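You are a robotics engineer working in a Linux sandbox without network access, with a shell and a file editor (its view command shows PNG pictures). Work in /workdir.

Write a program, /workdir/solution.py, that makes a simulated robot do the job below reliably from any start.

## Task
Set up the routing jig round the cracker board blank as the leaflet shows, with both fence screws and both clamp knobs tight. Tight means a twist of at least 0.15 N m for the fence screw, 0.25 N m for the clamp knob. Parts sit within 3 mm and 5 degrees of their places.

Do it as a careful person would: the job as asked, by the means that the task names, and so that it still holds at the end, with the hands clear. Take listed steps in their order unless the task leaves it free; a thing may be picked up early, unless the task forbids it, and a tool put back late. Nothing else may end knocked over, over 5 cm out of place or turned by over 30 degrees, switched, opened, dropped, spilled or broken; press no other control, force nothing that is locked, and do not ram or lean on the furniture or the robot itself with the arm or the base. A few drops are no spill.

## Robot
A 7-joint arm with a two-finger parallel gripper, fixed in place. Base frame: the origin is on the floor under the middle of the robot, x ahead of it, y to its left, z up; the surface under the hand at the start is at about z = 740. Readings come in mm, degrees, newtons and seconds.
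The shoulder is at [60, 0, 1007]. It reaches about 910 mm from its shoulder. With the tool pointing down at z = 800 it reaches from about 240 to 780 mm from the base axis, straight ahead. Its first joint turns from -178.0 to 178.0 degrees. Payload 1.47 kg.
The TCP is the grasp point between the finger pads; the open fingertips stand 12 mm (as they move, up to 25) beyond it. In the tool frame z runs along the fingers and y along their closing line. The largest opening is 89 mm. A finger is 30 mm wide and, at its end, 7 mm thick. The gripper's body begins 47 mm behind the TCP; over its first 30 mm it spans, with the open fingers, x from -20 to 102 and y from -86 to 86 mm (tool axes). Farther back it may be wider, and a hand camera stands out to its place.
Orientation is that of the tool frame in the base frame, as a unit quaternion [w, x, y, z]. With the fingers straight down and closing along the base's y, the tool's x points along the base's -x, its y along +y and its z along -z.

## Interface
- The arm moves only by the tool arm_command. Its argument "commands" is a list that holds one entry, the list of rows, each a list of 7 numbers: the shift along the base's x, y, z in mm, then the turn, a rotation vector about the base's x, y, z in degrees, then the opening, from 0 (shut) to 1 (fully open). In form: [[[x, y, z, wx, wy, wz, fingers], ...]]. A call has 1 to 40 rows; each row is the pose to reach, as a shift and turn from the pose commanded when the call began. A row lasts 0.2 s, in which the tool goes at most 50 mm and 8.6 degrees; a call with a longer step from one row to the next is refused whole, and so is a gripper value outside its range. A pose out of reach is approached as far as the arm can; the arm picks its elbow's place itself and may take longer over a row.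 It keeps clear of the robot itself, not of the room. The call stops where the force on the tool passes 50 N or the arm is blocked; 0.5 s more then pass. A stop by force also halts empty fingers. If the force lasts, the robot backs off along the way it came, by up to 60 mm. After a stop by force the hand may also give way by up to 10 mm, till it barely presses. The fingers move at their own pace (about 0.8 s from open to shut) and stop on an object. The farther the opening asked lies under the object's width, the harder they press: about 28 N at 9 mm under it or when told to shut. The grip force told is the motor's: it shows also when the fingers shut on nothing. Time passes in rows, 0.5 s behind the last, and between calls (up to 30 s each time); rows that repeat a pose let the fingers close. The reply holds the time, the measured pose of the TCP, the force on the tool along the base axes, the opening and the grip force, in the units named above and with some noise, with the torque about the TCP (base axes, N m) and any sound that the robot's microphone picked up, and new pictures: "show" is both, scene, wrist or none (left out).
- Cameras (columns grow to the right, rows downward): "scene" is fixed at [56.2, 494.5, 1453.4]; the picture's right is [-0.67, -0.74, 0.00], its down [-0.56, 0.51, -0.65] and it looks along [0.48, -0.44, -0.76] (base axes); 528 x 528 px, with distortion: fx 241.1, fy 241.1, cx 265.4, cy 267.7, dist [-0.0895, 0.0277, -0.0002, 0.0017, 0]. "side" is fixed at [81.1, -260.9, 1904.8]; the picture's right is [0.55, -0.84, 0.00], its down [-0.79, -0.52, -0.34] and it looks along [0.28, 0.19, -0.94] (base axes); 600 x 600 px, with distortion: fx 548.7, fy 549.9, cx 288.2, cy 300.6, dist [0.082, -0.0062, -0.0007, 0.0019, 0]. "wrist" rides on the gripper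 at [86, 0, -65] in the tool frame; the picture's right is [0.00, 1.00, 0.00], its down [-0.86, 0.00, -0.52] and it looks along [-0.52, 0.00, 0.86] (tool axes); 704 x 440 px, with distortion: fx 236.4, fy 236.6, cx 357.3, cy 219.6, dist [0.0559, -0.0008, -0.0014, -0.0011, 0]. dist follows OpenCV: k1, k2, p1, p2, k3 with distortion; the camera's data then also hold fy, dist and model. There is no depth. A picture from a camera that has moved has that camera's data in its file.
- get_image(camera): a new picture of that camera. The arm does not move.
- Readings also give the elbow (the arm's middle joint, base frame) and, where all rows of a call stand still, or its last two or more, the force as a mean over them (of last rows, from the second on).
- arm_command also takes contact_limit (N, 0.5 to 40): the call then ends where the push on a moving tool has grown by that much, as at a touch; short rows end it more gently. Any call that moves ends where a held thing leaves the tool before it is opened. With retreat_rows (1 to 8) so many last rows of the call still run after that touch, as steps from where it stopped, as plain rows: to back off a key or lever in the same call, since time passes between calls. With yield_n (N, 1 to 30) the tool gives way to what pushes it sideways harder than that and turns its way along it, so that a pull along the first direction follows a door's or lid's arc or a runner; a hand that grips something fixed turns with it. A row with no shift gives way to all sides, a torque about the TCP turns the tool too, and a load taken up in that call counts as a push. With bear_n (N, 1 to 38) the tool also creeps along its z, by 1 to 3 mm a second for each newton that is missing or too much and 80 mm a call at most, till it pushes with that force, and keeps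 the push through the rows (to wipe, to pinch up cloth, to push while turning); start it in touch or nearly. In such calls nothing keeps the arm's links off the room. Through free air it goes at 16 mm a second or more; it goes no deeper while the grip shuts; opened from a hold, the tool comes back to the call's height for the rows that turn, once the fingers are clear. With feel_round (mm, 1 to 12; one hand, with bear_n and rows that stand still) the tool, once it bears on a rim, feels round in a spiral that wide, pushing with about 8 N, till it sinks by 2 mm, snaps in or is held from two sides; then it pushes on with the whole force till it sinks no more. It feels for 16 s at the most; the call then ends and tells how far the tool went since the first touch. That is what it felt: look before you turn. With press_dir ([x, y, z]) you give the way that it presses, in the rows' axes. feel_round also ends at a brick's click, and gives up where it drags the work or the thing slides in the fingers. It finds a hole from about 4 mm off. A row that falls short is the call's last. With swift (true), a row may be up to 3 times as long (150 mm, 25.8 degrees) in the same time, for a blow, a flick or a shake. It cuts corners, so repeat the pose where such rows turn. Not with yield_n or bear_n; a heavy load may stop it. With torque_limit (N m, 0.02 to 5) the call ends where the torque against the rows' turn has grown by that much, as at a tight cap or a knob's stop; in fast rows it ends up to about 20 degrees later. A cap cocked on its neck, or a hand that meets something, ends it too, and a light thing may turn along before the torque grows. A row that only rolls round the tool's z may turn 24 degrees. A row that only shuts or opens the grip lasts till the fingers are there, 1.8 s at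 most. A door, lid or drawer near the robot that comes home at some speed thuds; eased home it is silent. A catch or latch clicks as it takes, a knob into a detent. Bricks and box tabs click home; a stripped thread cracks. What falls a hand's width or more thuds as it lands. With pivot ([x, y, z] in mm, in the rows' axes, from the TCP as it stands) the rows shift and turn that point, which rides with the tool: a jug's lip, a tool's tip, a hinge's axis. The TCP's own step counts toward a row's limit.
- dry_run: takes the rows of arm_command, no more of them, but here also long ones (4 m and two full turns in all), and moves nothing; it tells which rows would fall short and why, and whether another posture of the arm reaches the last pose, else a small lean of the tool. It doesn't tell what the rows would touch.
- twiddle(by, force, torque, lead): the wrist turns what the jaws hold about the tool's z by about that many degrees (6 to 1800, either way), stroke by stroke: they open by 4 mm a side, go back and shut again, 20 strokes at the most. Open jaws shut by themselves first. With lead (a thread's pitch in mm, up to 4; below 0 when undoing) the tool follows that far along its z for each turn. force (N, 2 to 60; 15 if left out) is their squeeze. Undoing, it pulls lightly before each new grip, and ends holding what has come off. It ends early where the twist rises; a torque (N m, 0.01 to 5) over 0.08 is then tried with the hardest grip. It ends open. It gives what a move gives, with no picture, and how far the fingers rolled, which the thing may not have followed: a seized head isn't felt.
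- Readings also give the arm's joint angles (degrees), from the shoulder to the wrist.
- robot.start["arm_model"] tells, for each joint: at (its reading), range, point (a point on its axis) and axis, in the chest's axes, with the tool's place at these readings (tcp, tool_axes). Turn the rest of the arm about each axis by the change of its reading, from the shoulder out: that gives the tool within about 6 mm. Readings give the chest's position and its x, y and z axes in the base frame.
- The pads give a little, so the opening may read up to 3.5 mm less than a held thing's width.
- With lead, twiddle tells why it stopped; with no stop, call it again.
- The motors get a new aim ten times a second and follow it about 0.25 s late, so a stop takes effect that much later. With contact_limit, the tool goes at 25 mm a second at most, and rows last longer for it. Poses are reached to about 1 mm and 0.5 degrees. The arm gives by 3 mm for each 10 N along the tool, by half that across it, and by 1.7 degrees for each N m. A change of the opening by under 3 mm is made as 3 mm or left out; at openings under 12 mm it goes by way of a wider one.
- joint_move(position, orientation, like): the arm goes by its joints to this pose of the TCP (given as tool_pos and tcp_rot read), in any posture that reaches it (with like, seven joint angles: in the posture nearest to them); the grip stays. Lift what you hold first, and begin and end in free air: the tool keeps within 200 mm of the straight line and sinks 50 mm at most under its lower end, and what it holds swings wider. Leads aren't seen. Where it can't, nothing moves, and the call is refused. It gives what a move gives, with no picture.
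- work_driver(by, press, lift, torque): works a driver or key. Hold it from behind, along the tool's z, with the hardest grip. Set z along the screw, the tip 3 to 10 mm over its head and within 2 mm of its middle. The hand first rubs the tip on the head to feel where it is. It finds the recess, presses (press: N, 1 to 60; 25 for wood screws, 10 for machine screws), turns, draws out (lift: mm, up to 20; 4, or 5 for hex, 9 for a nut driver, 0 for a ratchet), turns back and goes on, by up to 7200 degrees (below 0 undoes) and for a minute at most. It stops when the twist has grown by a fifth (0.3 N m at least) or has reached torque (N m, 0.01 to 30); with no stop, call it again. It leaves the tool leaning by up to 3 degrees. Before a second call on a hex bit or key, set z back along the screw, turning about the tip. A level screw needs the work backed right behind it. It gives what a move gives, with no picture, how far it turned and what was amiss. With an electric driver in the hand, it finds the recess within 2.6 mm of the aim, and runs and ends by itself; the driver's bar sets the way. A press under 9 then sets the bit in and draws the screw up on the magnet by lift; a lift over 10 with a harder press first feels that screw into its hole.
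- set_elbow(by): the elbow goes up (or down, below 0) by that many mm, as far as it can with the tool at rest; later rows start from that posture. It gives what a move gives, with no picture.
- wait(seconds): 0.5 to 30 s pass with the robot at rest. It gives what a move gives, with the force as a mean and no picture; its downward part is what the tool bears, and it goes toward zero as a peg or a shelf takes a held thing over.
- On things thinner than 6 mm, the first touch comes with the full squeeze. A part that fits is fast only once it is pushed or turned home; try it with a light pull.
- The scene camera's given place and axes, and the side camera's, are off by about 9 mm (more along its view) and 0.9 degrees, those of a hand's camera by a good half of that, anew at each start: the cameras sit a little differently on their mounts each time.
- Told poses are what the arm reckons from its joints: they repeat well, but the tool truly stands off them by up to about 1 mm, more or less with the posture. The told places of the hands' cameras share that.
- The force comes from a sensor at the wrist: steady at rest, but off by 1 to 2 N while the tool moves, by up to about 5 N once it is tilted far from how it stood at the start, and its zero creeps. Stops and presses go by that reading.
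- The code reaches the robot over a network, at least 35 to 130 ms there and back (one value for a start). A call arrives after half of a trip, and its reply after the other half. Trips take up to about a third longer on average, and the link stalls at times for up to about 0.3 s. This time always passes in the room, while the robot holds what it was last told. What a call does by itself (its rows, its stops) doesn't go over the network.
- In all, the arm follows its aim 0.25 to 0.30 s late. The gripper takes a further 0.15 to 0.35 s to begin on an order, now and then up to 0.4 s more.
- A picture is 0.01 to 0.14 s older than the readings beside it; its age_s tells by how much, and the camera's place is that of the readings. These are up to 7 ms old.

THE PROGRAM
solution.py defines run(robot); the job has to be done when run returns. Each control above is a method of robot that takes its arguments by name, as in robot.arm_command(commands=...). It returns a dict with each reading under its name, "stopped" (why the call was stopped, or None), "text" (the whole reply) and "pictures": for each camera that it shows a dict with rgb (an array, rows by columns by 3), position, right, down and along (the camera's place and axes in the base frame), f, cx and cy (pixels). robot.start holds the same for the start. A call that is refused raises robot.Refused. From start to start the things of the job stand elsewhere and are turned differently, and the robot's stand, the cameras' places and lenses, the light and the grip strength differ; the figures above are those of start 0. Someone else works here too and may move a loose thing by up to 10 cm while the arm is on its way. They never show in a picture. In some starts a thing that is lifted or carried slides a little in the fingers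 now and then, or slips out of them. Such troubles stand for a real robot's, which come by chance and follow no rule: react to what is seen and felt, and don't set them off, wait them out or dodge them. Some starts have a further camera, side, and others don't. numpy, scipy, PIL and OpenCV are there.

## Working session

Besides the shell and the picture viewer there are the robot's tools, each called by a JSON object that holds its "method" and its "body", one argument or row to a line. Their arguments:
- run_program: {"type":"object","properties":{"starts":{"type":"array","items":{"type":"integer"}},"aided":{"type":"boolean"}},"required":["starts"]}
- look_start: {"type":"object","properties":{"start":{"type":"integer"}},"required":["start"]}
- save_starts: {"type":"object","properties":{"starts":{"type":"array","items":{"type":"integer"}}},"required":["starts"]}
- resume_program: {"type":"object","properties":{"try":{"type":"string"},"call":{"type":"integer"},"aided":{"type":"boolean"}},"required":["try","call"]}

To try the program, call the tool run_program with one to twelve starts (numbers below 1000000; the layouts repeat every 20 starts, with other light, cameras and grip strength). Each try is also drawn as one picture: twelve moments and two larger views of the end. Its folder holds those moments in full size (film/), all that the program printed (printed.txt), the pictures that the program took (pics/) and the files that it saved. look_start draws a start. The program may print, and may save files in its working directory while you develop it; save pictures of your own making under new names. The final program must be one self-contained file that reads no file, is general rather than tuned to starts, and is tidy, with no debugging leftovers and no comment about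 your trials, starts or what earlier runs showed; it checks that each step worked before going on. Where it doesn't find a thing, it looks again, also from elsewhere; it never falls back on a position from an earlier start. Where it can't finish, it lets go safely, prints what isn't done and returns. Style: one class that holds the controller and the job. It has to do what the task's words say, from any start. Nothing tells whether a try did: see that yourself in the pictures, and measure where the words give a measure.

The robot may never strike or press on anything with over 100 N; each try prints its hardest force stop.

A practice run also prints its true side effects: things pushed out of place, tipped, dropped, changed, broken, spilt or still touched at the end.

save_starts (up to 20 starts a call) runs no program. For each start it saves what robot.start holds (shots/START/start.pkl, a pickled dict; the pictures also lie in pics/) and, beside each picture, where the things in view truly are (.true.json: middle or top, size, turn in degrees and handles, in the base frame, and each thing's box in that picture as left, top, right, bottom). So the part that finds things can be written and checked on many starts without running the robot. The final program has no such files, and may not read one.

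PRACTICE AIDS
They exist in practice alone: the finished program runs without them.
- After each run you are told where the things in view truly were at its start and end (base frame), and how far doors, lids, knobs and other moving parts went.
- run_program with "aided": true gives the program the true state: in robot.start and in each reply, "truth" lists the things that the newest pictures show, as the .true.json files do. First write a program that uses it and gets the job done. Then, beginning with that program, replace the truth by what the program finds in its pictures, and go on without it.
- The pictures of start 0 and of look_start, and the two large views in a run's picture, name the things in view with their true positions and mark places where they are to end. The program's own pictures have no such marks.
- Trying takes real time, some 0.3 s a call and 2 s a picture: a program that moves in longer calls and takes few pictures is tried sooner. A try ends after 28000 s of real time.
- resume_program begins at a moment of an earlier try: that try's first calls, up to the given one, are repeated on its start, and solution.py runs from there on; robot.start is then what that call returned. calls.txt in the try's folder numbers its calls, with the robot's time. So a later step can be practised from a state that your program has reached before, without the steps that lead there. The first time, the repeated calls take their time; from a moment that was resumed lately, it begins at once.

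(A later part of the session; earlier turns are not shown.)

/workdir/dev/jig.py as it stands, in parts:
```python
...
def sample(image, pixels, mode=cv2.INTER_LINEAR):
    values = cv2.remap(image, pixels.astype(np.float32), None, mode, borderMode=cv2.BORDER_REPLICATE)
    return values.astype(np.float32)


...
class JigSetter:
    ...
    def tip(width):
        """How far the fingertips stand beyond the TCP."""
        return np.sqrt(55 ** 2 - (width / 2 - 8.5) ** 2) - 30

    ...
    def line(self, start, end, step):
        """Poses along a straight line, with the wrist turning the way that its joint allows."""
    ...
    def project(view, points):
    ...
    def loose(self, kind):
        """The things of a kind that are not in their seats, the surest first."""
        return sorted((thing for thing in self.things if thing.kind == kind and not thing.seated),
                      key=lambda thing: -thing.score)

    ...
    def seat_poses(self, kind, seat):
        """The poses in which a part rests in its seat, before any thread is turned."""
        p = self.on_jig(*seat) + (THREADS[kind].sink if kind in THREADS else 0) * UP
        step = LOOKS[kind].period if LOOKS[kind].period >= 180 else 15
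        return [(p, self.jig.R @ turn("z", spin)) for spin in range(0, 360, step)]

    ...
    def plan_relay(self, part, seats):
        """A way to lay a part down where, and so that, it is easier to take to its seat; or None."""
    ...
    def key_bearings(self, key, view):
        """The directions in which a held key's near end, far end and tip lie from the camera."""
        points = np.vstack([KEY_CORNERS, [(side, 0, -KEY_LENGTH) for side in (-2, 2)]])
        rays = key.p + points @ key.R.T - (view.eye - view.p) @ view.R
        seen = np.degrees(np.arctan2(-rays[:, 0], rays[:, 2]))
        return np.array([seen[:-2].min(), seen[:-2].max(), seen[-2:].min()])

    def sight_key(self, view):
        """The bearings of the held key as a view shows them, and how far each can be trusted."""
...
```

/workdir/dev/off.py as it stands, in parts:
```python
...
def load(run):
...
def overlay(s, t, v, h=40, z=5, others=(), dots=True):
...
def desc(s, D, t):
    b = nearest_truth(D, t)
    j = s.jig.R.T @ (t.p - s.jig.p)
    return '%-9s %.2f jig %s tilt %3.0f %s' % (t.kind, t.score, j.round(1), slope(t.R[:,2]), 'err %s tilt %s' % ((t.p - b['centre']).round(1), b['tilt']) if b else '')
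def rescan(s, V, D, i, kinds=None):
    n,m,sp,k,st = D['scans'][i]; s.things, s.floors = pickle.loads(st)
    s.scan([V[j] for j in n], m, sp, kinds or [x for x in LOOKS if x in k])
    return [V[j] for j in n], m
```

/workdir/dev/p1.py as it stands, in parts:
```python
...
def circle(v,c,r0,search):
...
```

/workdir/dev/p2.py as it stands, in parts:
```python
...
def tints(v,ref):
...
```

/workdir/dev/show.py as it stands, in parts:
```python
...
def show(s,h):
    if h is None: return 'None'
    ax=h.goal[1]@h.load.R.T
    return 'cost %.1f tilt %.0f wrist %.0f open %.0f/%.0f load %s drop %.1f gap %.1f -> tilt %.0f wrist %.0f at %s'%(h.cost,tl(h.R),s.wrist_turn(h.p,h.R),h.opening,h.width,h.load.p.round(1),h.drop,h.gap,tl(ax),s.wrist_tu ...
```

```bash
cd /workdir; cat dev/off.py dev/show.py dev/o86.py dev/ev.sh dev/mk.sh dev/x601.py; cat dev/mock.py | head -80; ls runs | tail -16
```

```text
import pickle, sys, importlib
sys.path.insert(0,'/workdir/dev')
from jig import *
import jig
from cam import save, grid
np.set_printoptions(suppress=True, precision=2, linewidth=170)
class Fake:
    start = pickle.load(open('/workdir/shots/0/start.pkl','rb'))
    class Refused(Exception): pass
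def load(run):
    D = pickle.load(open(f'/workdir/runs/{run}/log.pkl','rb'))
    f = Fake()
    if 'start' in D: f.start = D['start']
    s = JigSetter(f); s.mount=D['mount']; s.cast=D['cast']; s.jig=D['jig']; s.things=D['things']; s.floors=D['floors']
    import glob; files = sorted(glob.glob(f'/workdir/runs/{run}/pics/*_wrist.png'), key=lambda f: int(f.split('/')[-1].split('_')[0]))[1:]
    class V:
        c = {}
        def __len__(self): return len(D['log'])
        def __getitem__(self, i):
            if i not in self.c:
                v = Record(**D['log'][i]); v.rgb = (v.rgb if 'rgb' in D['log'][i] else cv2.imread(files[i])[..., ::-1]).astype(np.uint8); s.aim(v); s.prepare(v); self.c[i] = v
            return self.c[i]
    return s, V(), D
def overlay(s, t, v, h=40, z=5, others=(), dots=True):
    c = s.project(v, t.p); M = np.array([[z,0,z*(h-c[0])],[0,z,z*(h-c[1])]])
    im = np.clip(cv2.warpAffine(v.rgb, M, (int(2*h*z),int(2*h*z)), flags=cv2.INTER_CUBIC),0,255).astype(np.uint8)
    if dots:
        E, sil = s.visible_edges(t, v, list(others))
        if len(E):
            px = s.project(v, t.p + E[:, :3] @ t.R.T)
            for q, k in zip(px*z + M[:,2], sil):
                cv2.circle(im, (int(round(q[0])), int(round(q[1]))), 1 if z>2 else 0, (255,0,255) if k else (0,255,255), -1)
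    return im
def nearest_truth(D, t):
    L = D['T'].get(t.kind) if 'T' in D else [o for v in D['log'] for o in v['truth'] or [] if o['name'].split()[-1] == t.kind]
    return L and min(L, key=lambda o: np.linalg.norm(t.p - o['centre']))
def desc(s, D, t):
    b = nearest_truth(D, t)
    j = s.jig.R.T @ (t.p - s.jig.p)
    return '%-9s %.2f jig %s tilt %3.0f %s' % (t.kind, t.score, j.round(1), slope(t.R[:,2]), 'err %s tilt %s' % ((t.p - b['centre']).round(1), b['tilt']) if b else '')
def rescan(s, V, D, i, kinds=None):
    n,m,sp,k,st = D['scans'][i]; s.things, s.floors = pickle.loads(st)
    s.scan([V[j] for j in n], m, sp, kinds or [x for x in LOOKS if x in k])
    return [V[j] for j in n], m
from off import *
import time
def tl(R): return np.degrees(np.arcsin(np.clip(-R[2,0],-1,1)))
def show(s,h):
    if h is None: return 'None'
    ax=h.goal[1]@h.load.R.T
    return 'cost %.1f tilt %.0f wrist %.0f open %.0f/%.0f load %s drop %.1f gap %.1f -> tilt %.0f wrist %.0f at %s'%(h.cost,tl(h.R),s.wrist_turn(h.p,h.R),h.opening,h.width,h.load.p.round(1),h.drop,h.gap,tl(ax),s.wrist_turn(h.goal[0],ax),(s.jig.R.T@(h.goal[0]-s.jig.p)).round(0))
from show import *
s,V,D=load('028_start601'); J=lambda p:(s.jig.R.T@(p-s.jig.p)).round(1)
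ims=[]
for k in (2,3):
    n,kind,pose,st=D['seens'][k]; s.things,s.floors=pickle.loads(st)
    f=[t for t in s.things if t.kind=='fence'][0]
    for i in (n,n+1):
        v=V[i]; r=s.refine(f,[v],slack=(8,8,.02,.02,.02,3)); print(k,i,J(v.p),'tilt %.0f wr %.0f'%(tl(v.R),s.wrist_turn(v.p,v.R)),J(r.p),'%.2f'%r.score, round(bearing(s.jig.R.T@r.R[:,0]),1))
        im=v.rgb.copy()
        E,sil=s.visible_edges(f,v,[]); 
        for q in s.project(v,f.p+E[:,:3]@f.R.T): cv2.circle(im,(int(q[0]+.5),int(q[1]+.5)),0,(0,255,255),-1)
        ims.append(im)
cv2.imwrite('/workdir/pics/a.png',np.vstack([np.hstack(ims[i:i+2]) for i in (0,2)])[...,::-1])
#!/bin/sh
# ev.sh RUN_startS [width] : event log with runs of "fly failed" collapsed
awk -v W=${2:-220} '/fly failed/{n++; if(n==1) print substr($0,1,W); next} {if(n>1) print "    ... " n " fly failures"; n=0; print substr($0,1,W)}' /workdir/runs/$1/ev.txt
#!/bin/sh
cd /workdir; cat dev/jig.py dev/dbg.py $1 > solution.py; python -m py_compile solution.py
def run(robot):
    D = pickle.load(open('/workdir/runs/028_start601/log.pkl', 'rb'))
    robot.start = {**D['start'], **robot.start}
    s = Dbg(robot); s.jig = D['jig']; s.mount = D['mount']; s.cast = D['cast']
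    n, kind, pose, st = D['seens'][3]; s.things, s.floors = pickle.loads(st); s.opening = 0.0
    def T(tag):
        r = robot.get_image(camera='scene')
        print(tag, s.J(s.p), 'w', s.width, 'F', s.force, [(o['name'][-5:], o['centre']) for o in r['truth'] if o['name'][-4:] in ('base', 'crew')])
    T('start')
    s.grip(s.width + 11); T('opened')
    s.feel(s.p + 10 * UP, s.R, 12, 5); T('lifted 10')
    s.feel(s.p + 20 * UP, s.R, 12, 5); T('lifted 30')
    fly = s.fly
    def f(p, R, untangle=True):
        T('before fly'); r = fly(p, R, untangle); T('after fly'); return r
    s.fly = f
    s.seen_at(kind, pose)
"kinematic dry run of the whole job on a logged scene (no contacts, no pictures)"
import sys, os, time
from show import *
exec(open('/workdir/dev/dbg.py').read().split('CAP =')[0]); CAP=1e9
os.makedirs("/tmp/m%d"%os.getpid()); os.chdir("/tmp/m%d"%os.getpid())
class Mock:
    class Refused(Exception): pass
    def __init__(m,start): m.start=start
    def rep(m,stopped=None):
        s=m.s; j=s.inverse(m.p,m.R)
        if j is None: s.say('   out of easy reach',s.J(m.p))
        return {'tool_pos':m.p,'tcp_rot':np.roll(Rotation.from_matrix(m.R).as_quat(),1),'joint angles':s.joints if j is None else j,'width':m.w,'wrist_force':[0,0,0.],'torque':[0,0,m.T],'stopped':stopped,'text':''}
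    def arm_command(m,commands,**o):
        import json; json.dumps([commands,o]); rows=np.array(commands[0]); assert 1<=len(rows)<=40,len(rows)
        d=np.diff(np.vstack([np.zeros(7),rows]),axis=0); assert np.linalg.norm(d[:,:3],axis=1).max()<=50
        Rs=[np.eye(3)]+[rotation(r[3:6]) for r in rows]; a=max(angle_between(x,y) for x,y in zip(Rs,Rs[1:]))
        assert a<=8.6 or (a<=24 and abs(m.R[2,2])>0.999),a
        r=rows[-1]; m.p=m.p+r[:3]; m.R=rotation(r[3:6])@m.R
        m.w=max(r[6]*89,m.obj) if r[6]==0 else r[6]*89
        if r[6]>0: m.T=0
        if 'torque_limit' in o: m.T+=0.5; return m.rep('torque')
        if r[5]>0.5: m.T=0
        return m.rep()
    def joint_move(m,position,orientation,like):
        m.p=np.array(position); m.R=Rotation.from_quat(np.roll(orientation,-1)).as_matrix(); return m.rep()
class M(Dbg):
    def find(s,kind,near=None,avoid=()):
        L=[t for t in s.loose(kind) if not any(np.linalg.norm(t.p-p)<12 for p in avoid)] or s.loose(kind)
        if not L: raise Stuck('none '+kind)
        t=min(L,key=lambda t:np.linalg.norm(t.p-(s.jig.p if near is None else near))); s.say(' find',s.d(t)); return t
    def has_moved(s,p): return False
    def feels_walls(s): super().feels_walls(); return True
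    def inspect(s,p): return p
    def gauge(s): s.carry(*s.tool_for(s.on_jig(0,-65,122),s.jig.R@turn("z",90*np.sign(s.held.R[0,0]))))
    def take(s,part,hold,check): s.robot.r.obj=hold.width; return super().take(part,hold,check)
    def spin(s,part,seat): s.robot.r.obj=HANDLING[part.kind].width; return super().spin(part,seat)
    def feel(s,p,R,force=4.0,step=1.5):
        if s.driving is not None and force==2.5: p=p+11*UP
        return super().feel(p,R,force,step)
    def put_down(s,goal):
        r=super().put_down(goal); s.glide(*s.tool_for(*goal)); return r
    def seen_at(s,kind,pose):
        t=s.thing(kind,*pose); t.score=0.8; return t
def scene(run):
    s0,V,D=load(run); r=Mock(D['start']); s=M(r); r.s=s
    s.jig=s0.jig; s.mount=s0.mount; s.things,s.floors=pickle.loads(D['scans'][1][4])
    r.p,r.R=s.overhead(); r.w=0; r.obj=0; r.T=0; s.note(r.rep()); return s
if __name__=='__main__':
  for run in sys.argv[1:]:
    s=scene(run); t=time.time()
    for kind,seats in STEPS:
        try: s.do_step(kind,seats)
        except Stuck as e: s.stats.append('STUCK:'+str(e))
    s.park(); print(run,'%ds'%(time.time()-t),' '.join(s.stats)); os.system('grep -E "drive .*arc|reach|failed|FAILED" ev.txt | cut -c1-120 | head -6; cp ev.txt /tmp/ev_'+run+'.txt')
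027_start512
027_start513
027_start515
028_start600
028_start601
028_start602
028_start607
028_start611
028_start612
028_start614
028_start615
028_start616
028_start617
028_start618
028_start619
029_start601
```

```bash
cd /workdir; sh dev/ev.sh 028_start612 200 | sed -n 1,48p; echo; sh dev/ev.sh 028_start601 200 | sed -n 1,40p
```

```text
#41 61s   scan 0 [-0. 10.  0.] (600, 250) fence:0.78 blank:0.64 template:0.57 key:0.84 bar:0.80,0.68 knob:0.78,0.76 post:0.57,0.57 peg:0.76,0.74,0.67 socket:0.74,0.74,0.74,0.72,0.70,0.66,0.60 screw:0.
#41 61s == fence [ 0.  43.5 10. ] 282s real
#48 106s  inspect 1 fence 0.77 [-433.   -29.1   -1. ] t0 y-5.4 
#48 106s   take cost 3.3 tilt -0 wr 42 open 68/52 load [ 0.  -0.  13.9] drop 0.0 gap 1.7 -> tilt 0 wr 95 [ 0. 44. 10.]
#62 127s   gripped 52.0 off [1.  0.5 0.3] F [-0.5 -0.5  6.4]
#85 162s   insert True [-0.1 0 30.9][-0 -0 0] [-0.1 0 31 ][-0 -0 0] [-0.2 -0.4 0.8][-0 -2 5]
#92 175s  seen_at 0 fence 0.89 [ 0.4 43.5 10.2] t1 y0.0  miss [ 0.4 -0.   0.2]
#92 175s == screw [45. 57. 16.] 393s real
#99 187s  inspect 2 screw 0.81 [495.8 -39.6  -5.4] t83 y160.0 
#99 187s   take cost 2.1 tilt -0 wr -115 open 29/13 load [12.9  0.  22.8] drop 0.0 gap 3.5 -> tilt -0 wr -95 [ -0. -55.   6.]
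#113 235s   gripped 12.8 off [0.  0.3 0.3] F [ 0.2 -0.4  0. ]
#127 264s  inspect 3 screw 0.78 [  1.  -55.    5.6] t83 y143.5 
#127 264s   take cost 15.6 tilt -50 wr -97 open 29/13 load [-2.9  0.  32.1] drop 9.0 gap 1.0 -> tilt 33 wr 13 [45. 57. 16.]
#143 289s   gripped 12.8 off [0.3 0.1 1.5] F [ 0.   0.  -1.4]
#167 322s   insert True [-0.8 0.2 16.2][0 -0 -0] [-0.8 0.1 16.2][0 -0 -0] [-0.7 0.3 8.1][0 -0 -0]
#174 336s  seen_at 1 screw 0.50 [44.7 56.8 16. ] t2 y-90.6  miss [-0.3 -0.2  0. ]
#231 440s    STOP stopped in row 2: the held thing left the tool; the commanded pose is now the measured one [-0.6 -0.7  1.7]
#235 450s   spin True 0.00 [-250 w12.8>12.4 T0.05] -0.08 [-301 w12.8>12.8 T0.08] 0.03 [-299 w12.8>12.8 T0.09] 0.13 [-299 w12.8>13.1 T0.08] 0.13 [-299 w12.8>12.8 T0.06] 0.00 [-300 w12.8>12.8 T0.06]
#240 460s  seen_at 2 screw 0.60 [45.  56.9 11.4] t1 y-91.2  miss [ 0.  -0.1  0.4]
#240 460s == screw [-45.  57.  16.] 919s real
#247 471s  inspect 4 screw 0.82 [ 518.7 -125.7   -5.4] t83 y-95.8 
#247 471s   take cost 20.8 tilt -50 wr 56 open 20/13 load [-4.9 -0.  29.9] drop 11.9 gap 1.1 -> tilt 33 wr 0 [-45.  57.  16.]
#261 496s   gripped 12.8 off [ 0.3 -0.6  0.3] F [ 0.5 -2.5  2.1]
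#285 530s   insert True [-0.3 0.4 17.7][0 -0 1] [-0.2 0.4 17.7][0 -0 1] [-0.4 0.1 10.8][0 -0 0]
#292 543s  seen_at 3 screw 0.45 [-45.3  56.7  16.1] t2 y-88.2  miss [-0.3 -0.3  0.1]
#353 654s   spin True -0.02 [-243 w12.8>12.8 T0.06] 0.06 [-299 w12.8>12.8 T0.08] -0.06 [-299 w13.1>13.1 T0.03] 0.10 [-300 w13.1>12.8 T0.05] 0.04 [-299 w12.8>12.8 T0.05] -0.01 [-301 w12.8>13.1 T0.11]
#355 657s    STOP the held thing left the tool; the commanded pose is now the measured one [ 3.  -2.3  7. ]
#355 657s    fly failed [-63.5  42.6 118.7] [-52.6  61.4  97.5] tilt -0 wr -121 4
#359 665s  seen_at 4 screw 0.00 [-45.4  57.    5. ] t2 y-88.9  miss [-0.4 -0.  -6. ]
#359 665s == screw [-45.  57.  16.] 1482s real
#366 675s   scan 6 [-45.  57.  16.] (160, 160) screw:
#366 675s  inspect 5 NONE for screw 0.00 [-45.  57.  16.] t0 y-88.2 
#383 704s   scan 7 [ 0. 30.  0.] (600, 270) fence: blank:0.76 template:0.61 key:0.84 bar:0.78,0.75 knob:0.80,0.79 post:0.60,0.59 peg:0.77,0.75,0.74 socket:0.86,0.76,0.74,0.72,0.69,0.63,0.62 screw:0.59
#391 745s   scan 9 [-492.4  215.9    2.9] (160, 160) screw:
#391 745s  inspect 8 NONE for screw 0.42 [-492.4  215.9    2.9] t16 y1.4 
#434 805s   scan 10 [ 0. 30.  0.] (600, 270) screw:0.37
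#443 823s   scan 12 [-490.5  213.8   14.6] (160, 160) screw:
#443 823s  inspect 11 NONE for screw 0.31 [-490.5  213.8   14.6] t12 y-0.8 
#486 888s   scan 13 [ 0. 30.  0.] (600, 270) screw:0.38
#493 905s   scan 15 [ -67.5 -235.2    1.9] (160, 160) screw:
#493 905s  inspect 14 NONE for screw 0.32 [ -67.5 -235.2    1.9] t17 y-1.2 
#494 912s END 1751s real fe 3 sc> sc 3 T sc 3 T

#35 44s    fly failed [ 65.8 -19.  281. ] [ 233.6 -146.   228.4] tilt -20 wr 0 8
#49 66s   scan 0 [ 0. 10.  0.] (600, 250) fence:0.77 blank:0.67 template:0.57 key:0.77 bar:0.73,0.72 knob:0.73,0.72 post:0.60,0.52 peg:0.68,0.61,0.60 socket:0.80,0.80,0.79,0.78,0.74,0.63,0.47 screw:0.
#49 66s == fence [-0.  43.5 10. ] 272s real
#56 109s  inspect 1 fence 0.68 [-434.5 -142.4   -1. ] t0 y-171.4 
#56 109s   take cost 3.9 tilt -0 wr 39 open 68/52 load [ 0.  -0.  13.9] drop 0.0 gap 1.7 -> tilt 0 wr -91 [-0. 44. 10.]
#64 125s   gripped 52.1 off [-0.8  0.7 -0.5] F [-1.4 -0.6  3.6]
#88 164s   insert True [0.5 -0.3 29.3][2 -2 0] [0.5 -0.3 29.3][2 -2 0] [0.8 -0.6 -0 ][-0 -0 0]
#95 177s  seen_at 0 fence 0.72 [-0.4 43.8  9.4] t1 y-0.2  miss [-0.4  0.3 -0.6]
#95 177s == screw [45. 57. 16.] 374s real
#102 190s  inspect 2 screw 0.71 [499.2 -50.3  -5.4] t83 y-10.3 
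#102 190s   take cost 7.6 tilt -0 wr -147 open 20/13 load [ 2.9 -0.  22. ] drop 0.0 gap 2.7 -> tilt 0 wr -102 [ -0. -55.   6.]
#116 229s   gripped 12.9 off [-0.6 -0.1  0.2] F [ 0.1 -0.3  0.1]
#130 256s  inspect 3 screw 0.77 [  0.2 -54.7   5.6] t83 y-119.2 
#130 256s   take cost 16.6 tilt 20 wr 76 open 29/13 load [-7.6 -0.  28.6] drop 10.2 gap 1.3 -> tilt -63 wr 105 [45. 57. 16.]
#148 279s   gripped 12.9 off [ 0.5 -0.2  0.4] F [ 0.  -0.4 -0.1]
#171 311s   insert True [0.2 -1 17.4][0 0 0] [0.2 -1 17.4][-0 0 0] [0.2 -0.8 9.7][-0 0 2]
#178 324s  seen_at 1 screw 0.80 [44.9 56.9 15.1] t1 y-149.8  miss [-0.1 -0.1 -0.9]
#239 428s   spin True 0.01 [-245 w12.9>12.9 T0.05] 0.01 [-300 w12.9>13.3 T0.06] 0.01 [-301 w13.3>13.3 T0.03] 0.00 [-300 w13.3>13.3 T0.01] -0.01 [-300 w13.3>13.3 T0.06] 0.00 [-299 w12.9>13.3 T0.07]
#244 438s  seen_at 2 screw 0.56 [44.9 56.9 11.1] t2 y-148.6  miss [-0.1 -0.1  0.1]
#244 438s == screw [-45.  57.  16.] 750s real
#252 453s  inspect 4 screw 0.73 [527.9 -37.8  -5.4] t83 y-131.3 
#252 453s   take cost 14.0 tilt -63 wr 65 open 29/13 load [-5.6 -0.  33.4] drop 4.3 gap 1.0 -> tilt 20 wr 2 [-45.  57.  16.]
#270 481s   gripped 12.9 off [-0.1 -0.3  0.9] F [ 0.2  0.1 -0.1]
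#292 514s   insert True [0.4 0.3 16.6][-0 0 0] [0.4 0.3 16.6][-0 -0 0] [0.3 0.2 3.8][-0 0 0]
#299 526s  seen_at 3 screw 0.21 [-49.5  58.2  17.6] t3 y-88.5  miss [-4.5  1.2  1.6]
#306 536s   scan 6 [-44.7  57.2  15.5] (160, 160) screw:
#306 536s  inspect 5 NONE for screw 0.36 [-44.7  57.2  15.5] t0 y-90.0 
#321 555s    fly failed [-152.9 -125.7  344.1] [ 152.1 -126.1  223.4] tilt -20 wr 0 4
#329 568s   scan 7 [ 0. 30.  0.] (600, 270) fence: blank:0.67 template:0.65 key:0.82 bar:0.77,0.76 knob:0.73,0.73 post:0.61,0.51 peg:0.76,0.74,0.73 socket:0.84,0.82,0.81,0.79,0.71,0.65,0.49 screw:0.33
#336 610s   scan 9 [-329.4   67.1   16.5] (160, 160) screw:0.51
#336 610s  inspect 8 NONE for screw 0.28 [-329.4   67.1   16.5] t14 y1.3 
#343 623s   scan 11 [-477.    95.8   -5.4] (160, 160) screw:0.42
#343 623s  inspect 10 NONE for screw 0.42 [-477.    95.8   -5.4] t83 y-167.7 
#350 636s   scan 13 [-328.4   67.7    8. ] (160, 160) screw:0.45
#350 636s  inspect 12 NONE for screw 0.36 [-328.4   67.7    8. ] t112 y143.0 
#357 650s   scan 15 [-179.5  -12.6   49. ] (160, 160) screw:0.68
#357 650s  inspect 14 NONE for screw 0.38 [-179.5  -12.6   49. ] t0 y27.1 
#364 664s   scan 17 [-335.4  100.3    0.3] (160, 160) screw:0.27
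#364 664s  inspect 16 NONE for screw 0.42 [-335.4  100.3    0.3] t104 y7.5 
#393 704s    fly failed [   8.2 -174.4  154.7] [ 164.  -178.1  154.7] tilt -20 wr 62 4
```

```bash
cd /workdir; sh dev/ev.sh 028_start619 230 | grep -n "gauge\|recheck\|take cost\|drive\|STOP\|==\|insert\|walls\|aside\|holder\|gripped" | sed -n 1,75p | cut -c1-230
```

```text
2:#41 61s == fence [ 0.  43.5 10. ] 304s real
4:#48 105s   take cost 3.5 tilt -0 wr 47 open 68/52 load [ 0.  -0.  13.9] drop 0.0 gap 1.7 -> tilt -0 wr 106 [ 0. 44. 10.]
5:#62 128s   gripped 51.9 off [ 0.8  0.4 -0.8] F [-0.4 -0.3  3.9]
6:#81 160s   insert True [-0.6 -0.2 30.9][-1 -2 2] [-0.6 -0.1 30.9][-1 -2 2] [-0.5 -0.3 -0.2][-2 -3 3]
8:#88 173s == screw [45. 57. 16.] 406s real
10:#95 185s   take cost 15.1 tilt 20 wr -101 open 29/13 load [-23.6  -0.   28.6] drop 0.0 gap 1.0 -> tilt -63 wr -47 [45. 57. 16.]
11:#109 209s   gripped 11.6 off [-0.5 -0.3  3. ] F [-0.1 -0.4  2. ]
12:#136 249s    STOP stopped in row 13: the force on the tool passed its limit at 50 N (the readings are from after the stop); the commanded pose is now the measured one [-2.2  6.7 -0.1]
13:#141 254s   insert False [-0.1 -0.3 20.3][-1 -1 3] [-0.3 -1.2 17.6][-0 0 0] [-0.3 -1.2 17.6][0 -0 -0] [-7.3 -1.5 2.5][-4 -1 2] [-7.9 -0.6 1.1][-4 -3 7]
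14:#142 255s    STOP stopped in row 3: the held thing left the tool; the commanded pose is now the measured one [-0.6  0.4 -0.4]
20:#222 400s == screw [-45.  57.  16.] 709s real
26:#244 442s == key [-45.  57.  87.] 756s real
28:#251 455s   take cost 5.9 tilt 30 wr 141 open 36/20 load [-3.  0.  9.] drop 0.0 gap 20.0 -> tilt 30 wr 101 [-45.  57.  87.]
29:#265 482s   gripped 20.0 off [ 0.2 -0.4  0.4] F [0.2 0.7 0.2]
30:#268 491s   gauge 47 c [-2.4  0.   9.6] [-2.9  0.   8.6] tip [-2.9  0.   8.6] []
31:#270 495s   recheck 48 [ 0.2  3.  -0.1]
32:#272 500s   gauge 49 c [-5.3  0.  18.1] [-0.   0.   0.2] tip [0.2 0.  0.1] []
33:#274 505s   recheck 50 [ 0.   3.  -0.1]
34:#276 509s   gauge 51 c [-5.3  0.  18.4] [-0.2  0.   0.1] tip [-0.1  0.   0.1] []
35:#278 514s   recheck 52 [ 0.2  3.  -0.1]
36:#347 604s   insert False [-0.1 0.2 13.2][0 -1 3] [0.3 -0.7 13.6][0 0 3] [-0.2 0.6 13.2][-0 -1 3] [-1.2 0.5 13.3][0 -0 3] [0.6 -0 13.2][0 -0 3] [-1.4 1 13.2][-0 -1 3] [-0.5 -1 13.4][-0 0 3]
37:#350 610s   gauge 53 c [-5.4  0.  18.5] [-0.   0.   0.2] tip [0.1 0.  0.2] []
38:#352 615s   recheck 54 [ 0.2  3.1 -0.1]
39:#354 619s   gauge 55 c [-5.5  0.  18.7] [-0.1  0.   0.1] tip [-0.   0.   0.1] []
40:#356 624s   recheck 56 [ 0.1  3.  -0.1]
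41:#358 628s   gauge 57 c [-5.5  0.  18.8] [ 3.9  0.  -6.6] tip [-2.6  0.  -3.1] []
42:#360 633s   recheck 58 [ 0.1 -0.1  0. ]
43:#384 667s   insert True [0.7 0.5 17.9][3 -0 3] [1.2 0.4 10.9][2 -0 0] [1.2 0.4 10.9][2 -0 0] [1.5 -0.3 -0.4][1 0 -0]
44:#396 681s   walls True ['2.4 [-0.4  0.3 -1.1]', '0.5 [ 1.3 -0.4 -0.3]', '2.9 [ 2.  -1.1  0.4]']
47:#410 709s   take cost 32.6 tilt -30 wr 27 open 23/7 load [-15.2   0.   19.4] drop 0.0 gap 1.0 -> tilt -30 wr 42 [  0. -55.   6.]
48:#429 758s   gripped 6.4 off [-0.2  0.4  1.1] F [0.7 0.9 0.8]
49:#436 774s == key [475.1  35.2  76. ] 1187s real
51:#443 786s   take cost 5.8 tilt 30 wr 101 open 36/20 load [-3. -0.  9.] drop 0.0 gap 20.0 -> tilt 29 wr 142 [475.  35.  76.]
52:#457 811s   gripped 20.0 off [-0.2  0.1 -0.4] F [-0.2  1.  -0.3]
53:#460 819s   gauge 69 c [-3.3 -0.   8.7] [-2.   0.   7.8] tip [-1.3  0.   7.4] []
54:#462 826s   recheck 70 [-1.8  2.9  0.5]
55:#464 831s   gauge 71 c [-5.3 -0.  16.5] [ 3.7  0.  -5. ] tip [-1.4  0.  -2.3] []
56:#466 837s   recheck 72 [-0.1 -0.2  0.1]
57:#485 865s   insert True [-0.1 -0.2 30.1][1 0 0] [-0.1 -0.2 30.1][1 -0 0] [0.3 0.2 -0.2][0 0 0]
58:#500 882s   walls True ['0.5 [ 0.1  0.9 -1.3]', '1.5 [ 1.2  0.2 -0.7]', '1.2 [-2.6  0.6  0. ]']
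61:#516 914s   take cost 17.2 tilt 20 wr -141 open 29/13 load [-7.6 -0.  28.6] drop 10.2 gap 1.3 -> tilt -63 wr -92 [-45.  57.  16.]
62:#534 940s   gripped 12.8 off [-0.  -0.2  0.8] F [0.5 0.3 0.2]
63:#557 972s   insert True [-0.3 -0.3 16.9][-0 -0 0] [-0.3 -0.3 16.9][0 -0 0] [0 -0.1 9.5][0 0 1]
68:#635 1109s   take cost 5.9 tilt 30 wr 141 open 36/20 load [-3.  0.  9.] drop 0.0 gap 20.0 -> tilt 30 wr 142 [475.  35.  76.]
69:#649 1135s   gripped 20.0 off [-0.2 -0.4 -0.1] F [-0.2  0.7 -0.6]
70:#650 1138s   drive (45, 57, 11) arc 25 tilt 30
71:#652 1143s   gauge 87 c [-2.2  0.   8.3] [7.3 0.  8.3] tip [ 3.6  0.  10.3] []
72:#695 1227s   gauge 88 c [ 5.1  0.  16.6] [1.9 0.  3.4] tip [-2.4  0.   5.4] []
73:#735 1308s   gauge 89 c [ 7.  0. 20.] [ 0.1  0.  -0. ] tip [ 0.  0. -0.] []
74:#778 1393s   gauge 90 c [ 7.  0. 20.] [0.2 0.  0.1] tip [0.3 0.  0. ] []
75:#810 1457s    STOP stopped in row 15: the torque grew by the amount asked; the commanded pose is now the measured one [ 0.9 -0.8 -0.7]
76:#820 1469s   drive True 0.04 [-0.6 0.2 0.6]>[-0.7 -0.2 0.4]-71 0.04 [-1. -0.2 0.6]>[-1.7 0.  0.4]-72 0.04 [1. -1.6 3.5]>[0. -1.4 3.5]-72 0.04 [0.7 1.6 3.3]>[0.8 2.6 3.5]-72 0.05 [0. -1.9 3.4]>[0.9 -1.2 3.6]-72 0.02 [1.4 0.7 -0.
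77:#820 1469s   drive (-45, 57, 11) arc 25 tilt 24
78:#822 1472s   gauge 91 c [ 7.2  0.  20. ] [ 0.1  0.  -0. ] tip [0. 0. 0.] []
79:#830 1488s    STOP stopped in row 19: the torque grew by the amount asked; the commanded pose is now the measured one [-0.2 -0.2  0.2]
80:#838 1498s   drive True 0.01 [-0.3 -0.1 3.7]>[-0.6 1.2 -0.8]-66! 0.11 0.56 0.54
81:#840 1501s   gauge 92 c [ 7.3  0.  20. ] [1.6 0.  3.7] tip [-0.2  0.   4.5] []
83:#842 1504s   gauge 93 c [ 8.9  0.  23.7] [-0.  0. -0.] tip [-0.2  0.   0.1] []
85:#844 1508s   gauge 94 c [ 8.8  0.  23.7] [-0.1  0.  -0. ] tip [-0.2  0.   0. ] []
87:#844 1508s   put aside
91:#872 1571s   holder 101 [0. 0. 0.] 0.00
92:#872 1571s == key [475.1  35.2  76. ] 2137s real
94:#879 1584s   take cost 24.8 tilt 30 wr 96 open 83/76 load [ 6.   0.  11.2] drop 0.0 gap 0.9 -> tilt -60 wr 52 [475.  35.  76.]
95:#897 1615s   gripped 76.0 off [0.5 0.2 0.6] F [ 0.2 -0.3  1.9]
96:#898 1618s   gauge False c [ 6.1  0.  11.1] [0. 0. 0.] tip [0. 0. 0.] []
97:#923 1658s   insert True [0 -0.2 40.3][1 -1 0] [0.1 -0.3 31.1][0 0 0] [0.1 -0.3 31.2][-0 0 0] [0.6 -0.3 1.5][-1 -1 5] [0.8 -0.3 1.5][-2 -2 7]
98:#938 1675s   walls True ['1.5 [-0.1  1.  -1.3]', '1.7 [ 0.  -0.8 -0.9]', '2.9 [ 0.3  0.1 -1.2]']
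101:#953 1701s == peg [-148.5  -15.     1. ] 2270s real
103:#960 1715s   take cost 4.0 tilt 10 wr -2 open 32/16 load [ 1.1  0.  23.9] drop 3.7 gap 10.5 -> tilt 10 wr -91 [-148.  -15.    1.]
104:#974 1741s   gripped 15.9 off [-0.2  0.5  0.3] F [ 0.9 -0.7 -0.4]
105:#997 1772s   insert True [0.8 -0.3 9.2][2 -0 0] [0.8 -0.3 9.2][2 -0 -0] [0.7 -0.2 3 ][-0 -0 1]
107:#1006 1788s == peg [-90.  -55.5   1. ] 2349s real
109:#1013 1800s   take cost 0.8 tilt -0 wr 1 open 32/16 load [-0.  0. 24.] drop 1.2 gap 4.0 -> tilt -0 wr 8 [-90. -56.   1.]
110:#1027 1822s   gripped 15.9 off [-1.1 -0.4 -0.1] F [ 0.5  0.  -0.4]
111:#1049 1854s   insert True [0.7 -0.1 9.8][4 -1 1] [1 -0.6 8.8][-0 -0 0] [1 -0.6 8.8][-0 -0 0] [0.8 -0.6 0.9][0 -0 2]
```

```bash
cd /workdir/dev; cat > o87.py <<'E'
from show import *
s,V,D=load('028_start619')
G={n:(a,b) for n,a,b in D['gauges']}
ims=[]
for n,g in ((47,47),(48,47),(57,57),(87,87)):
    v=V[n]; s.held=G[g][0]; 
    seen,tr=s.sight_key(v); print(n,seen,s.key_bearings(s.held,v),tr)
    eye=(v.eye-v.p)@v.R
    im=v.rgb.copy(); t=cv2.cvtColor(v.tints['orange'],cv2.COLOR_GRAY2RGB)
    out=[]
    for I in (im,t):
        z=3; x0,y0=290,110
        c=cv2.resize(I[y0:y0+220,x0:x0+130],None,fx=z,fy=z,interpolation=cv2.INTER_CUBIC)
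        for a,col in zip(seen,((0,255,0),(255,0,255),(0,255,255))):
            q=s.project(v,v.p+(eye*(1,0,1)+165*np.array([-np.sin(np.radians(a)),0,np.cos(np.radians(a))]))@v.R.T)
            q=(q-(x0,y0)+.5)*z; cv2.line(c,(int(q[0]+20),int(q[1])),(int(q[0]+60),int(q[1])),col,1)
        out.append(c)
    ims.append(np.vstack(out))
cv2.imwrite('/workdir/pics/a.png',np.hstack(ims)[...,::-1])
E
python o87.py
```

```text
47 [38.6 53.8 17.3] [40.28 56.29 16.98] [1.5 3.  4. ]
48 [38.8 56.8 17.2] [40.39 56.37 17.  ] [1.5 3.  4. ]
57 [36.4 56.8 18. ] [38.18 54.12 17.05] [1.5 3.  4. ]
87 [31.4 53.3 14.7] [40.95 56.73 17.17] [1.5 3.  4. ]
```

View /workdir/pics/a.png

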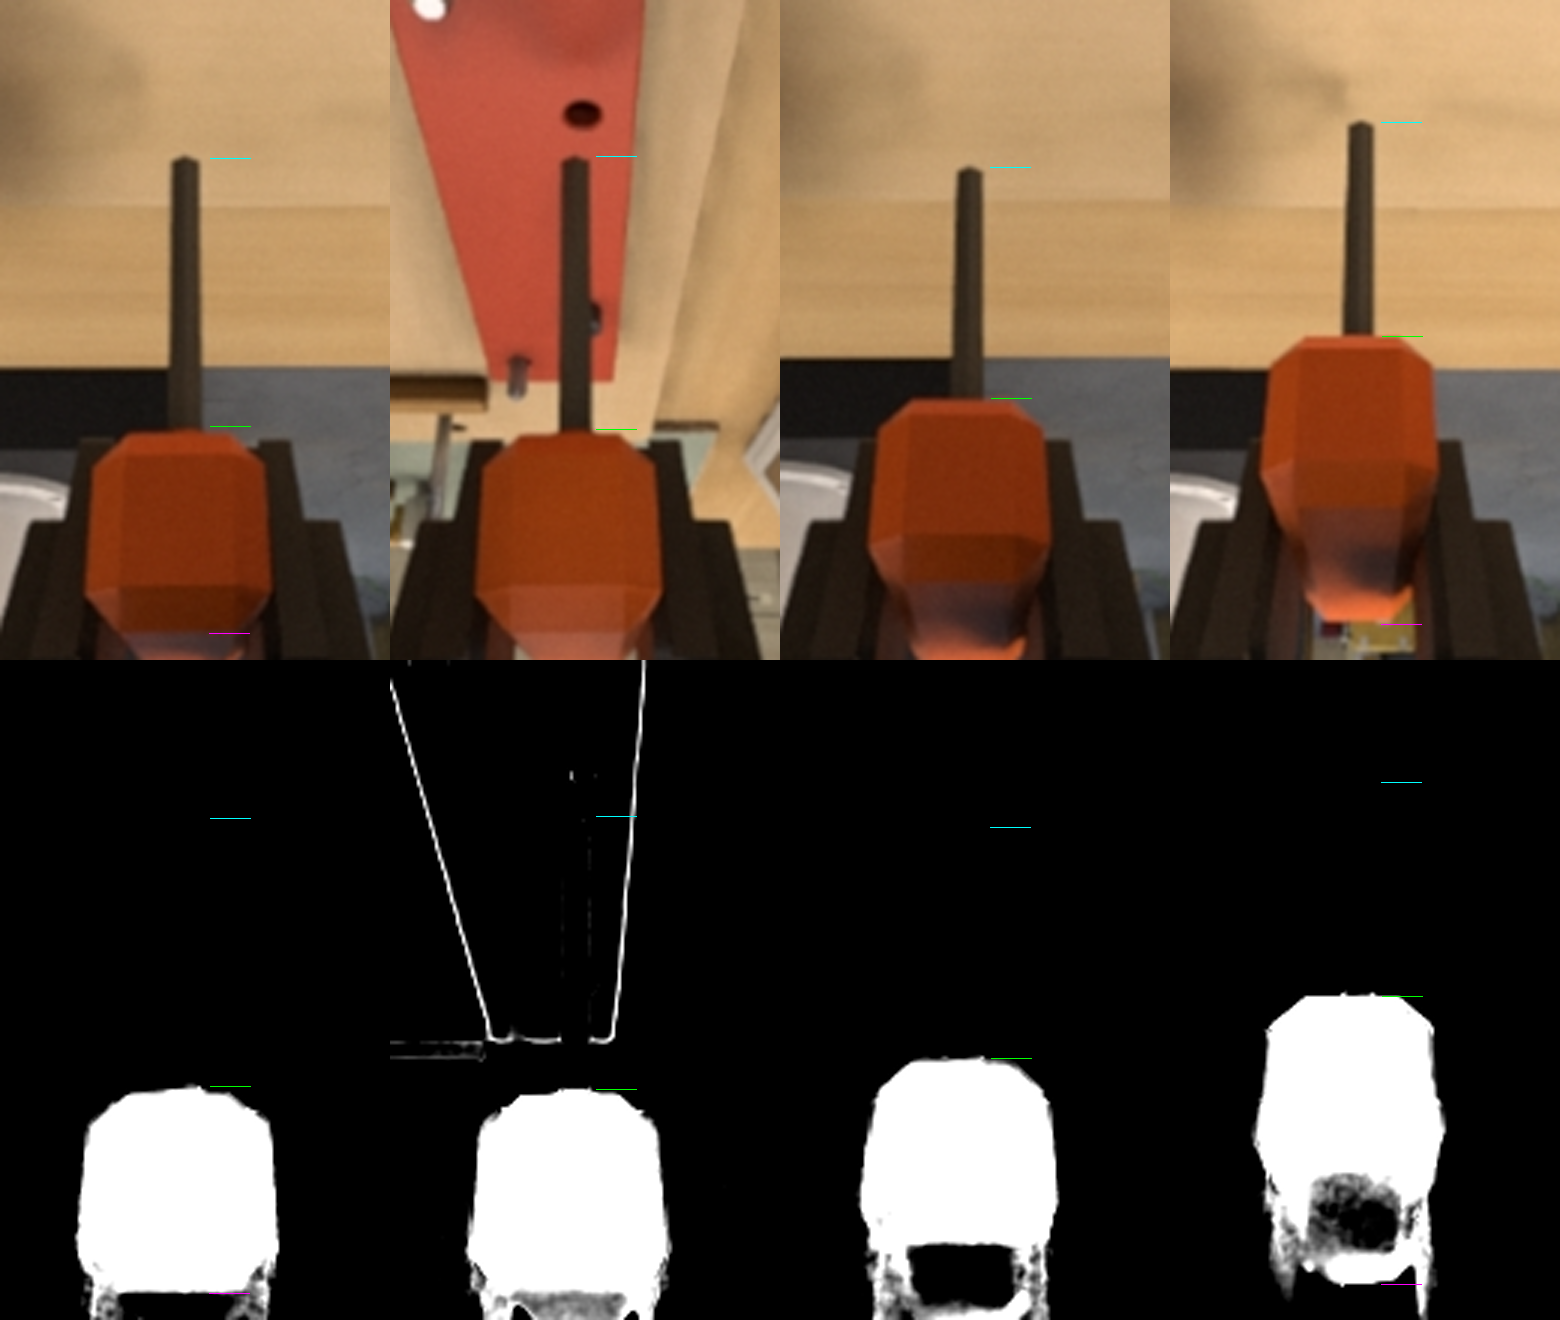

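```bash
cd /workdir/dev; cat > o88.py <<'E'
from show import *
import glob,os
P=[];L=[]
for d in sorted(glob.glob('/workdir/runs/02[5678]_start*')):
    run=os.path.basename(d)
    try: s,V,D=load(run)
    except Exception as e: continue
    done=set()
    for n,a,b in D.get('gauges',[]):
        if n in done or abs(a.R[1,0])>.5 or not 15<V[n].width<25: continue
        done.add(n); v=V[n]; s.held=a
        angles, eye = np.arange(0, 85, 0.1), (v.eye - v.p) @ v.R
        fan = eye * (1, 0, 1) + 165 * np.c_[-np.sin(np.radians(angles)), 0 * angles, np.cos(np.radians(angles))]
        px = s.project(v, v.p + (fan + np.array([(0, y, 0) for y in (-1, 0, 1)])[:, None]) @ v.R.T)
        o=sample(v.tints['orange'],px).mean(0); seen=s.sight_key(v)[0]; pred=s.key_bearings(a,v)
        oc=ndimage.grey_closing(o,45); g=ndimage.gaussian_filter1d(oc,3,order=1)
        lk=np.exp(-((angles-pred[:,None])/12)**2)
        new=angles[[(g*lk[0]).argmax(),(-g*lk[1]).argmax()]]
        if abs(new-seen[:2]).max()>.15: print(run,n,'pred',pred,'seen',seen,'new',new)
        px2 = s.project(v, v.p + (fan + np.array([(0, y, 0) for y in range(-12,13,2)])[:, None]) @ v.R.T)
        st=sample(v.rgb,px2)[:,200:700].astype(np.uint8).copy(); st[-3:]=o[200:700,None]
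        st[:3,int(new[1]*10)-201:int(new[1]*10)-199]=(0,255,0); st[:3,int(new[0]*10)-201:int(new[0]*10)-199]=(0,255,0)
        P.append(np.vstack([st,np.full((1,500,3),128,np.uint8)]))
print(len(P))
while len(P)%3: P.append(P[0]*0)
k=len(P)//3
cv2.imwrite('/workdir/pics/a.png',np.hstack([np.vstack(P[i*k:i*k+k]) for i in range(3)])[...,::-1])
E
python o88.py
```

```text
028_start619 47 pred [40.28 56.29 16.98] seen [38.6 53.8 17.3] new [38.6 56.8]
028_start619 49 pred [38.46 54.43 17.23] seen [38.7 53.8 17.3] new [38.7 56.7]
028_start619 51 pred [38.22 54.22 17.07] seen [38.6 53.8 17.3] new [38.6 56.8]
028_start619 53 pred [38.46 54.36 17.19] seen [38.6 53.8 17.3] new [38.6 56.8]
028_start619 55 pred [38.41 54.29 17.16] seen [38.7 53.9 17.3] new [38.7 56.9]
028_start619 69 pred [40.82 56.78 17.56] seen [39.  54.3 17.4] new [39.  56.8]
156
```

View /workdir/pics/a.png

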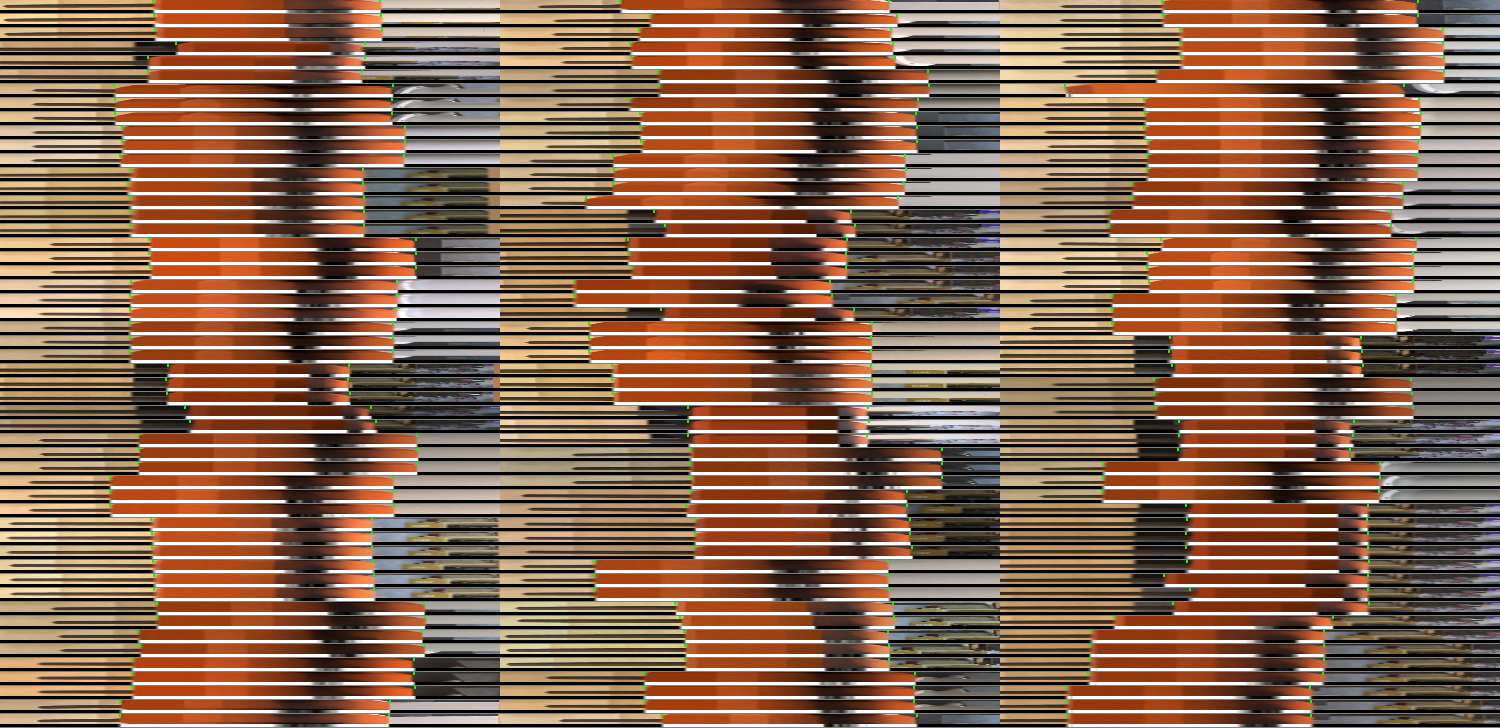

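```bash
cd /workdir; for r in runs/02[5678]_start*; do awk -v R=${r#runs/} '/take cost/{t=$0} /gripped/{ if (t ~ /\/13 / ) {split($0,a," "); if (a[4]<12.6 || a[4]>13.4) print R, substr(t,index(t,"take"),90), "|", substr($0,index($0,"gripped"))} n++}' $r/ev.txt; done; grep -h "take cost.*/13 " runs/02[5678]_start*/ev.txt | wc -l; sh dev/ev.sh 028_start602 200 | sed -n '/-45.  57.  16/,$p' | head -20; cat dev/o55.py | head -30
```

```text
027_start512 take cost 20.8 tilt -50 wr 56 open 20/13 load [-4.9 -0.  29.9] drop 11.9 gap 1.1 -> tilt 3 | gripped 12.5 off [ 0.6 -0.1 -0.8] F [0.2 0.7 3.9]
028_start619 take cost 15.1 tilt 20 wr -101 open 29/13 load [-23.6  -0.   28.6] drop 0.0 gap 1.0 -> til | gripped 11.6 off [-0.5 -0.3  3. ] F [-0.1 -0.4  2. ]
122
#233 451s == screw [-45.  57.  16.] 746s real
#240 464s  inspect 4 screw 0.78 [ 546.3 -148.8   -8.3] t114 y147.9 
#240 464s   take cost 11.0 tilt 10 wr -83 open 18/7 load [ 8.7  0.  24.7] drop 0.0 gap 1.5 -> tilt -21 wr -81 [  0. -55.  10.]
#254 513s   take FAILED
#261 525s  inspect 5 screw 0.74 [ 546.3 -148.9   -8.7] t112 y93.6 
#261 525s   take cost 27.2 tilt -30 wr 77 open 23/7 load [-20.9   0.   19.8] drop 0.0 gap 1.0 -> tilt -1 wr 45 [  0. -55.   6.]
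#278 578s   gripped 0.0 off [0.7 0.9 4. ] F [0.2 0.6 3.1]
#280 583s   take FAILED
Traceback (most recent call last):
  File "solution.py", line 2055, in run
    job(s) if 'job' in globals() else s.work()
                                      ~~~~~~^^
  File "solution.py", line 1899, in work
    self.do_step(kind, seats)
    ~~~~~~~~~~~~^^^^^^^^^^^^^
  File "solution.py", line 1887, in do_step
    self.fasten(kind, seat)
    ~~~~~~~~~~~^^^^^^^^^^^^
  File "solution.py", line 1843, in fasten
    part = self.fit(kind, poses)
"replay all scans of some runs and compare with truth"
from show import *
import glob,time
for run in sys.argv[1:]:
    s,V,D=load(run); t0=time.time(); bad=[]; n=0; low=[]
    for k,sc in enumerate(D['scans']):
        vs,m=rescan(s,V,D,k)
        if sc[2][0]>100 and k>0: continue
        tr=[o for v in vs for o in v.truth or []]
        for kind in sc[3]:
            if kind=='socket': continue
            L=[o for o in tr if o['name'].split()[-1]==kind]
            for t in s.loose(kind):
                if not t.fresh or not L or (k and np.linalg.norm(t.p-m)>30): continue
                c=t.p-(39*t.R[:,2] if kind=='key' else 0)
                o=min(L,key=lambda o:np.linalg.norm(c-o['centre'])); n+=1
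                dt=abs(slope(t.R[:,2])-o['tilt'])
                if LOOKS[kind].period==180 and kind!='key': dt=min(dt,180-dt)
                if (np.linalg.norm(c-o['centre'])>(8 if k==0 else 4) or dt>12) and t.score>SURE: bad.append('%d:%s %.2f e%.0f t%.0f/%d'%(k,kind,t.score,np.linalg.norm(c-o['centre']),slope(t.R[:,2]),o['tilt']))
                elif k and t.score<0.5: low.append('%d:%s %.2f'%(k,kind,t.score))
        if k==0: found=' '.join('%s%d'%(kind[:2],len(s.loose(kind))) for kind in SCANNED)
    print(run,'%ds'%(time.time()-t0),n,found,'BAD',bad,'low',low)
```

```bash
cd /workdir/dev; grep -n "" ../runs/028_start602/calls.txt | sed -n 236,280p | cut -c1-150 | head -24; cat > o89.py <<'E'
from show import *
s,V,D=load('028_start602'); J=lambda p:(s.jig.R.T@(p-s.jig.p)).round(1)
vs,m=rescan(s,V,D,4); part=min(s.loose('screw'),key=lambda t:np.linalg.norm(t.p-m)); print(desc(s,D,part))
poses=s.seat_poses('screw',(-45,57,11))
h=s.plan_relay(part,poses); print(show(s,h), J(h.p), h.spare)
ims=[]
n=vs[-1].n
for v in vs+[V[n+1]]:
    z=5;hh=45; im=overlay(s,part,v,hh,z); c=s.project(v,part.p)
    P=lambda q:tuple(((s.project(v,q)-c+hh)*z+z/2*0).round().astype(int))
    for b in s.floors[2:]:
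        o=b.layers[0][2]; cs=[b.p+b.R@(a*o[2],bb*o[3],-11) for a,bb in ((1,1),(1,-1),(-1,-1),(-1,1),(1,1))]
        for a,e in zip(cs,cs[1:]):
            for f in np.linspace(0,1,300): cv2.circle(im,P(a+f*(e-a)),0,(255,255,0),-1)
    for side in (1,-1):
        t=s.tip(h.opening); cs=[h.p+h.R@(x,side*(h.opening/2+y),t) for x,y in ((15,0),(15,7.5),(-15,7.5),(-15,0))]
        cv2.polylines(im,[np.array([P(q) for q in cs])],True,(0,0,255),1)
    ims.append(im)
print([J(q) for q in cs])
cv2.imwrite('/workdir/pics/a.png',np.hstack(ims)[...,::-1])
E
python o89.py
```

```text
236:236 457.0 s arm_command
237:237 458.3 s joint_move
238:238 459.1 s arm_command
239:239 463.6 s joint_move
240:240 464.5 s arm_command
241:241 496.2 s joint_move
242:242 497.7 s arm_command
243:243 498.8 s arm_command
244:244 499.8 s arm_command
245:245 500.8 s arm_command
246:246 501.7 s arm_command
247:247 503.9 s arm_command
248:248 505.0 s arm_command
249:249 506.0 s arm_command
250:250 507.0 s arm_command
251:251 508.1 s arm_command
252:252 509.6 s arm_command
253:253 511.7 s arm_command
254:254 513.7 s arm_command
255:255 515.1 s arm_command
256:256 516.8 s joint_move
257:257 517.7 s arm_command
258:258 519.1 s joint_move
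259:259 520.0 s arm_command
screw     0.78 jig [ 546.3 -148.8   -8.3] tilt 114 
cost 11.0 tilt 10 wrist -83 open 18/7 load [ 8.7  0.  24.7] drop 0.0 gap 1.5 -> tilt -21 wrist -81 at [  0. -55.  10.] [ 543.6 -145.5   17.5] 3.5
[array([ 557.2, -147.8,   -9.8]), array([ 563. , -143. ,   -9.8]), array([ 544.3, -120.2,   -4.6]), array([ 538.5, -125. ,   -4.6])]
```

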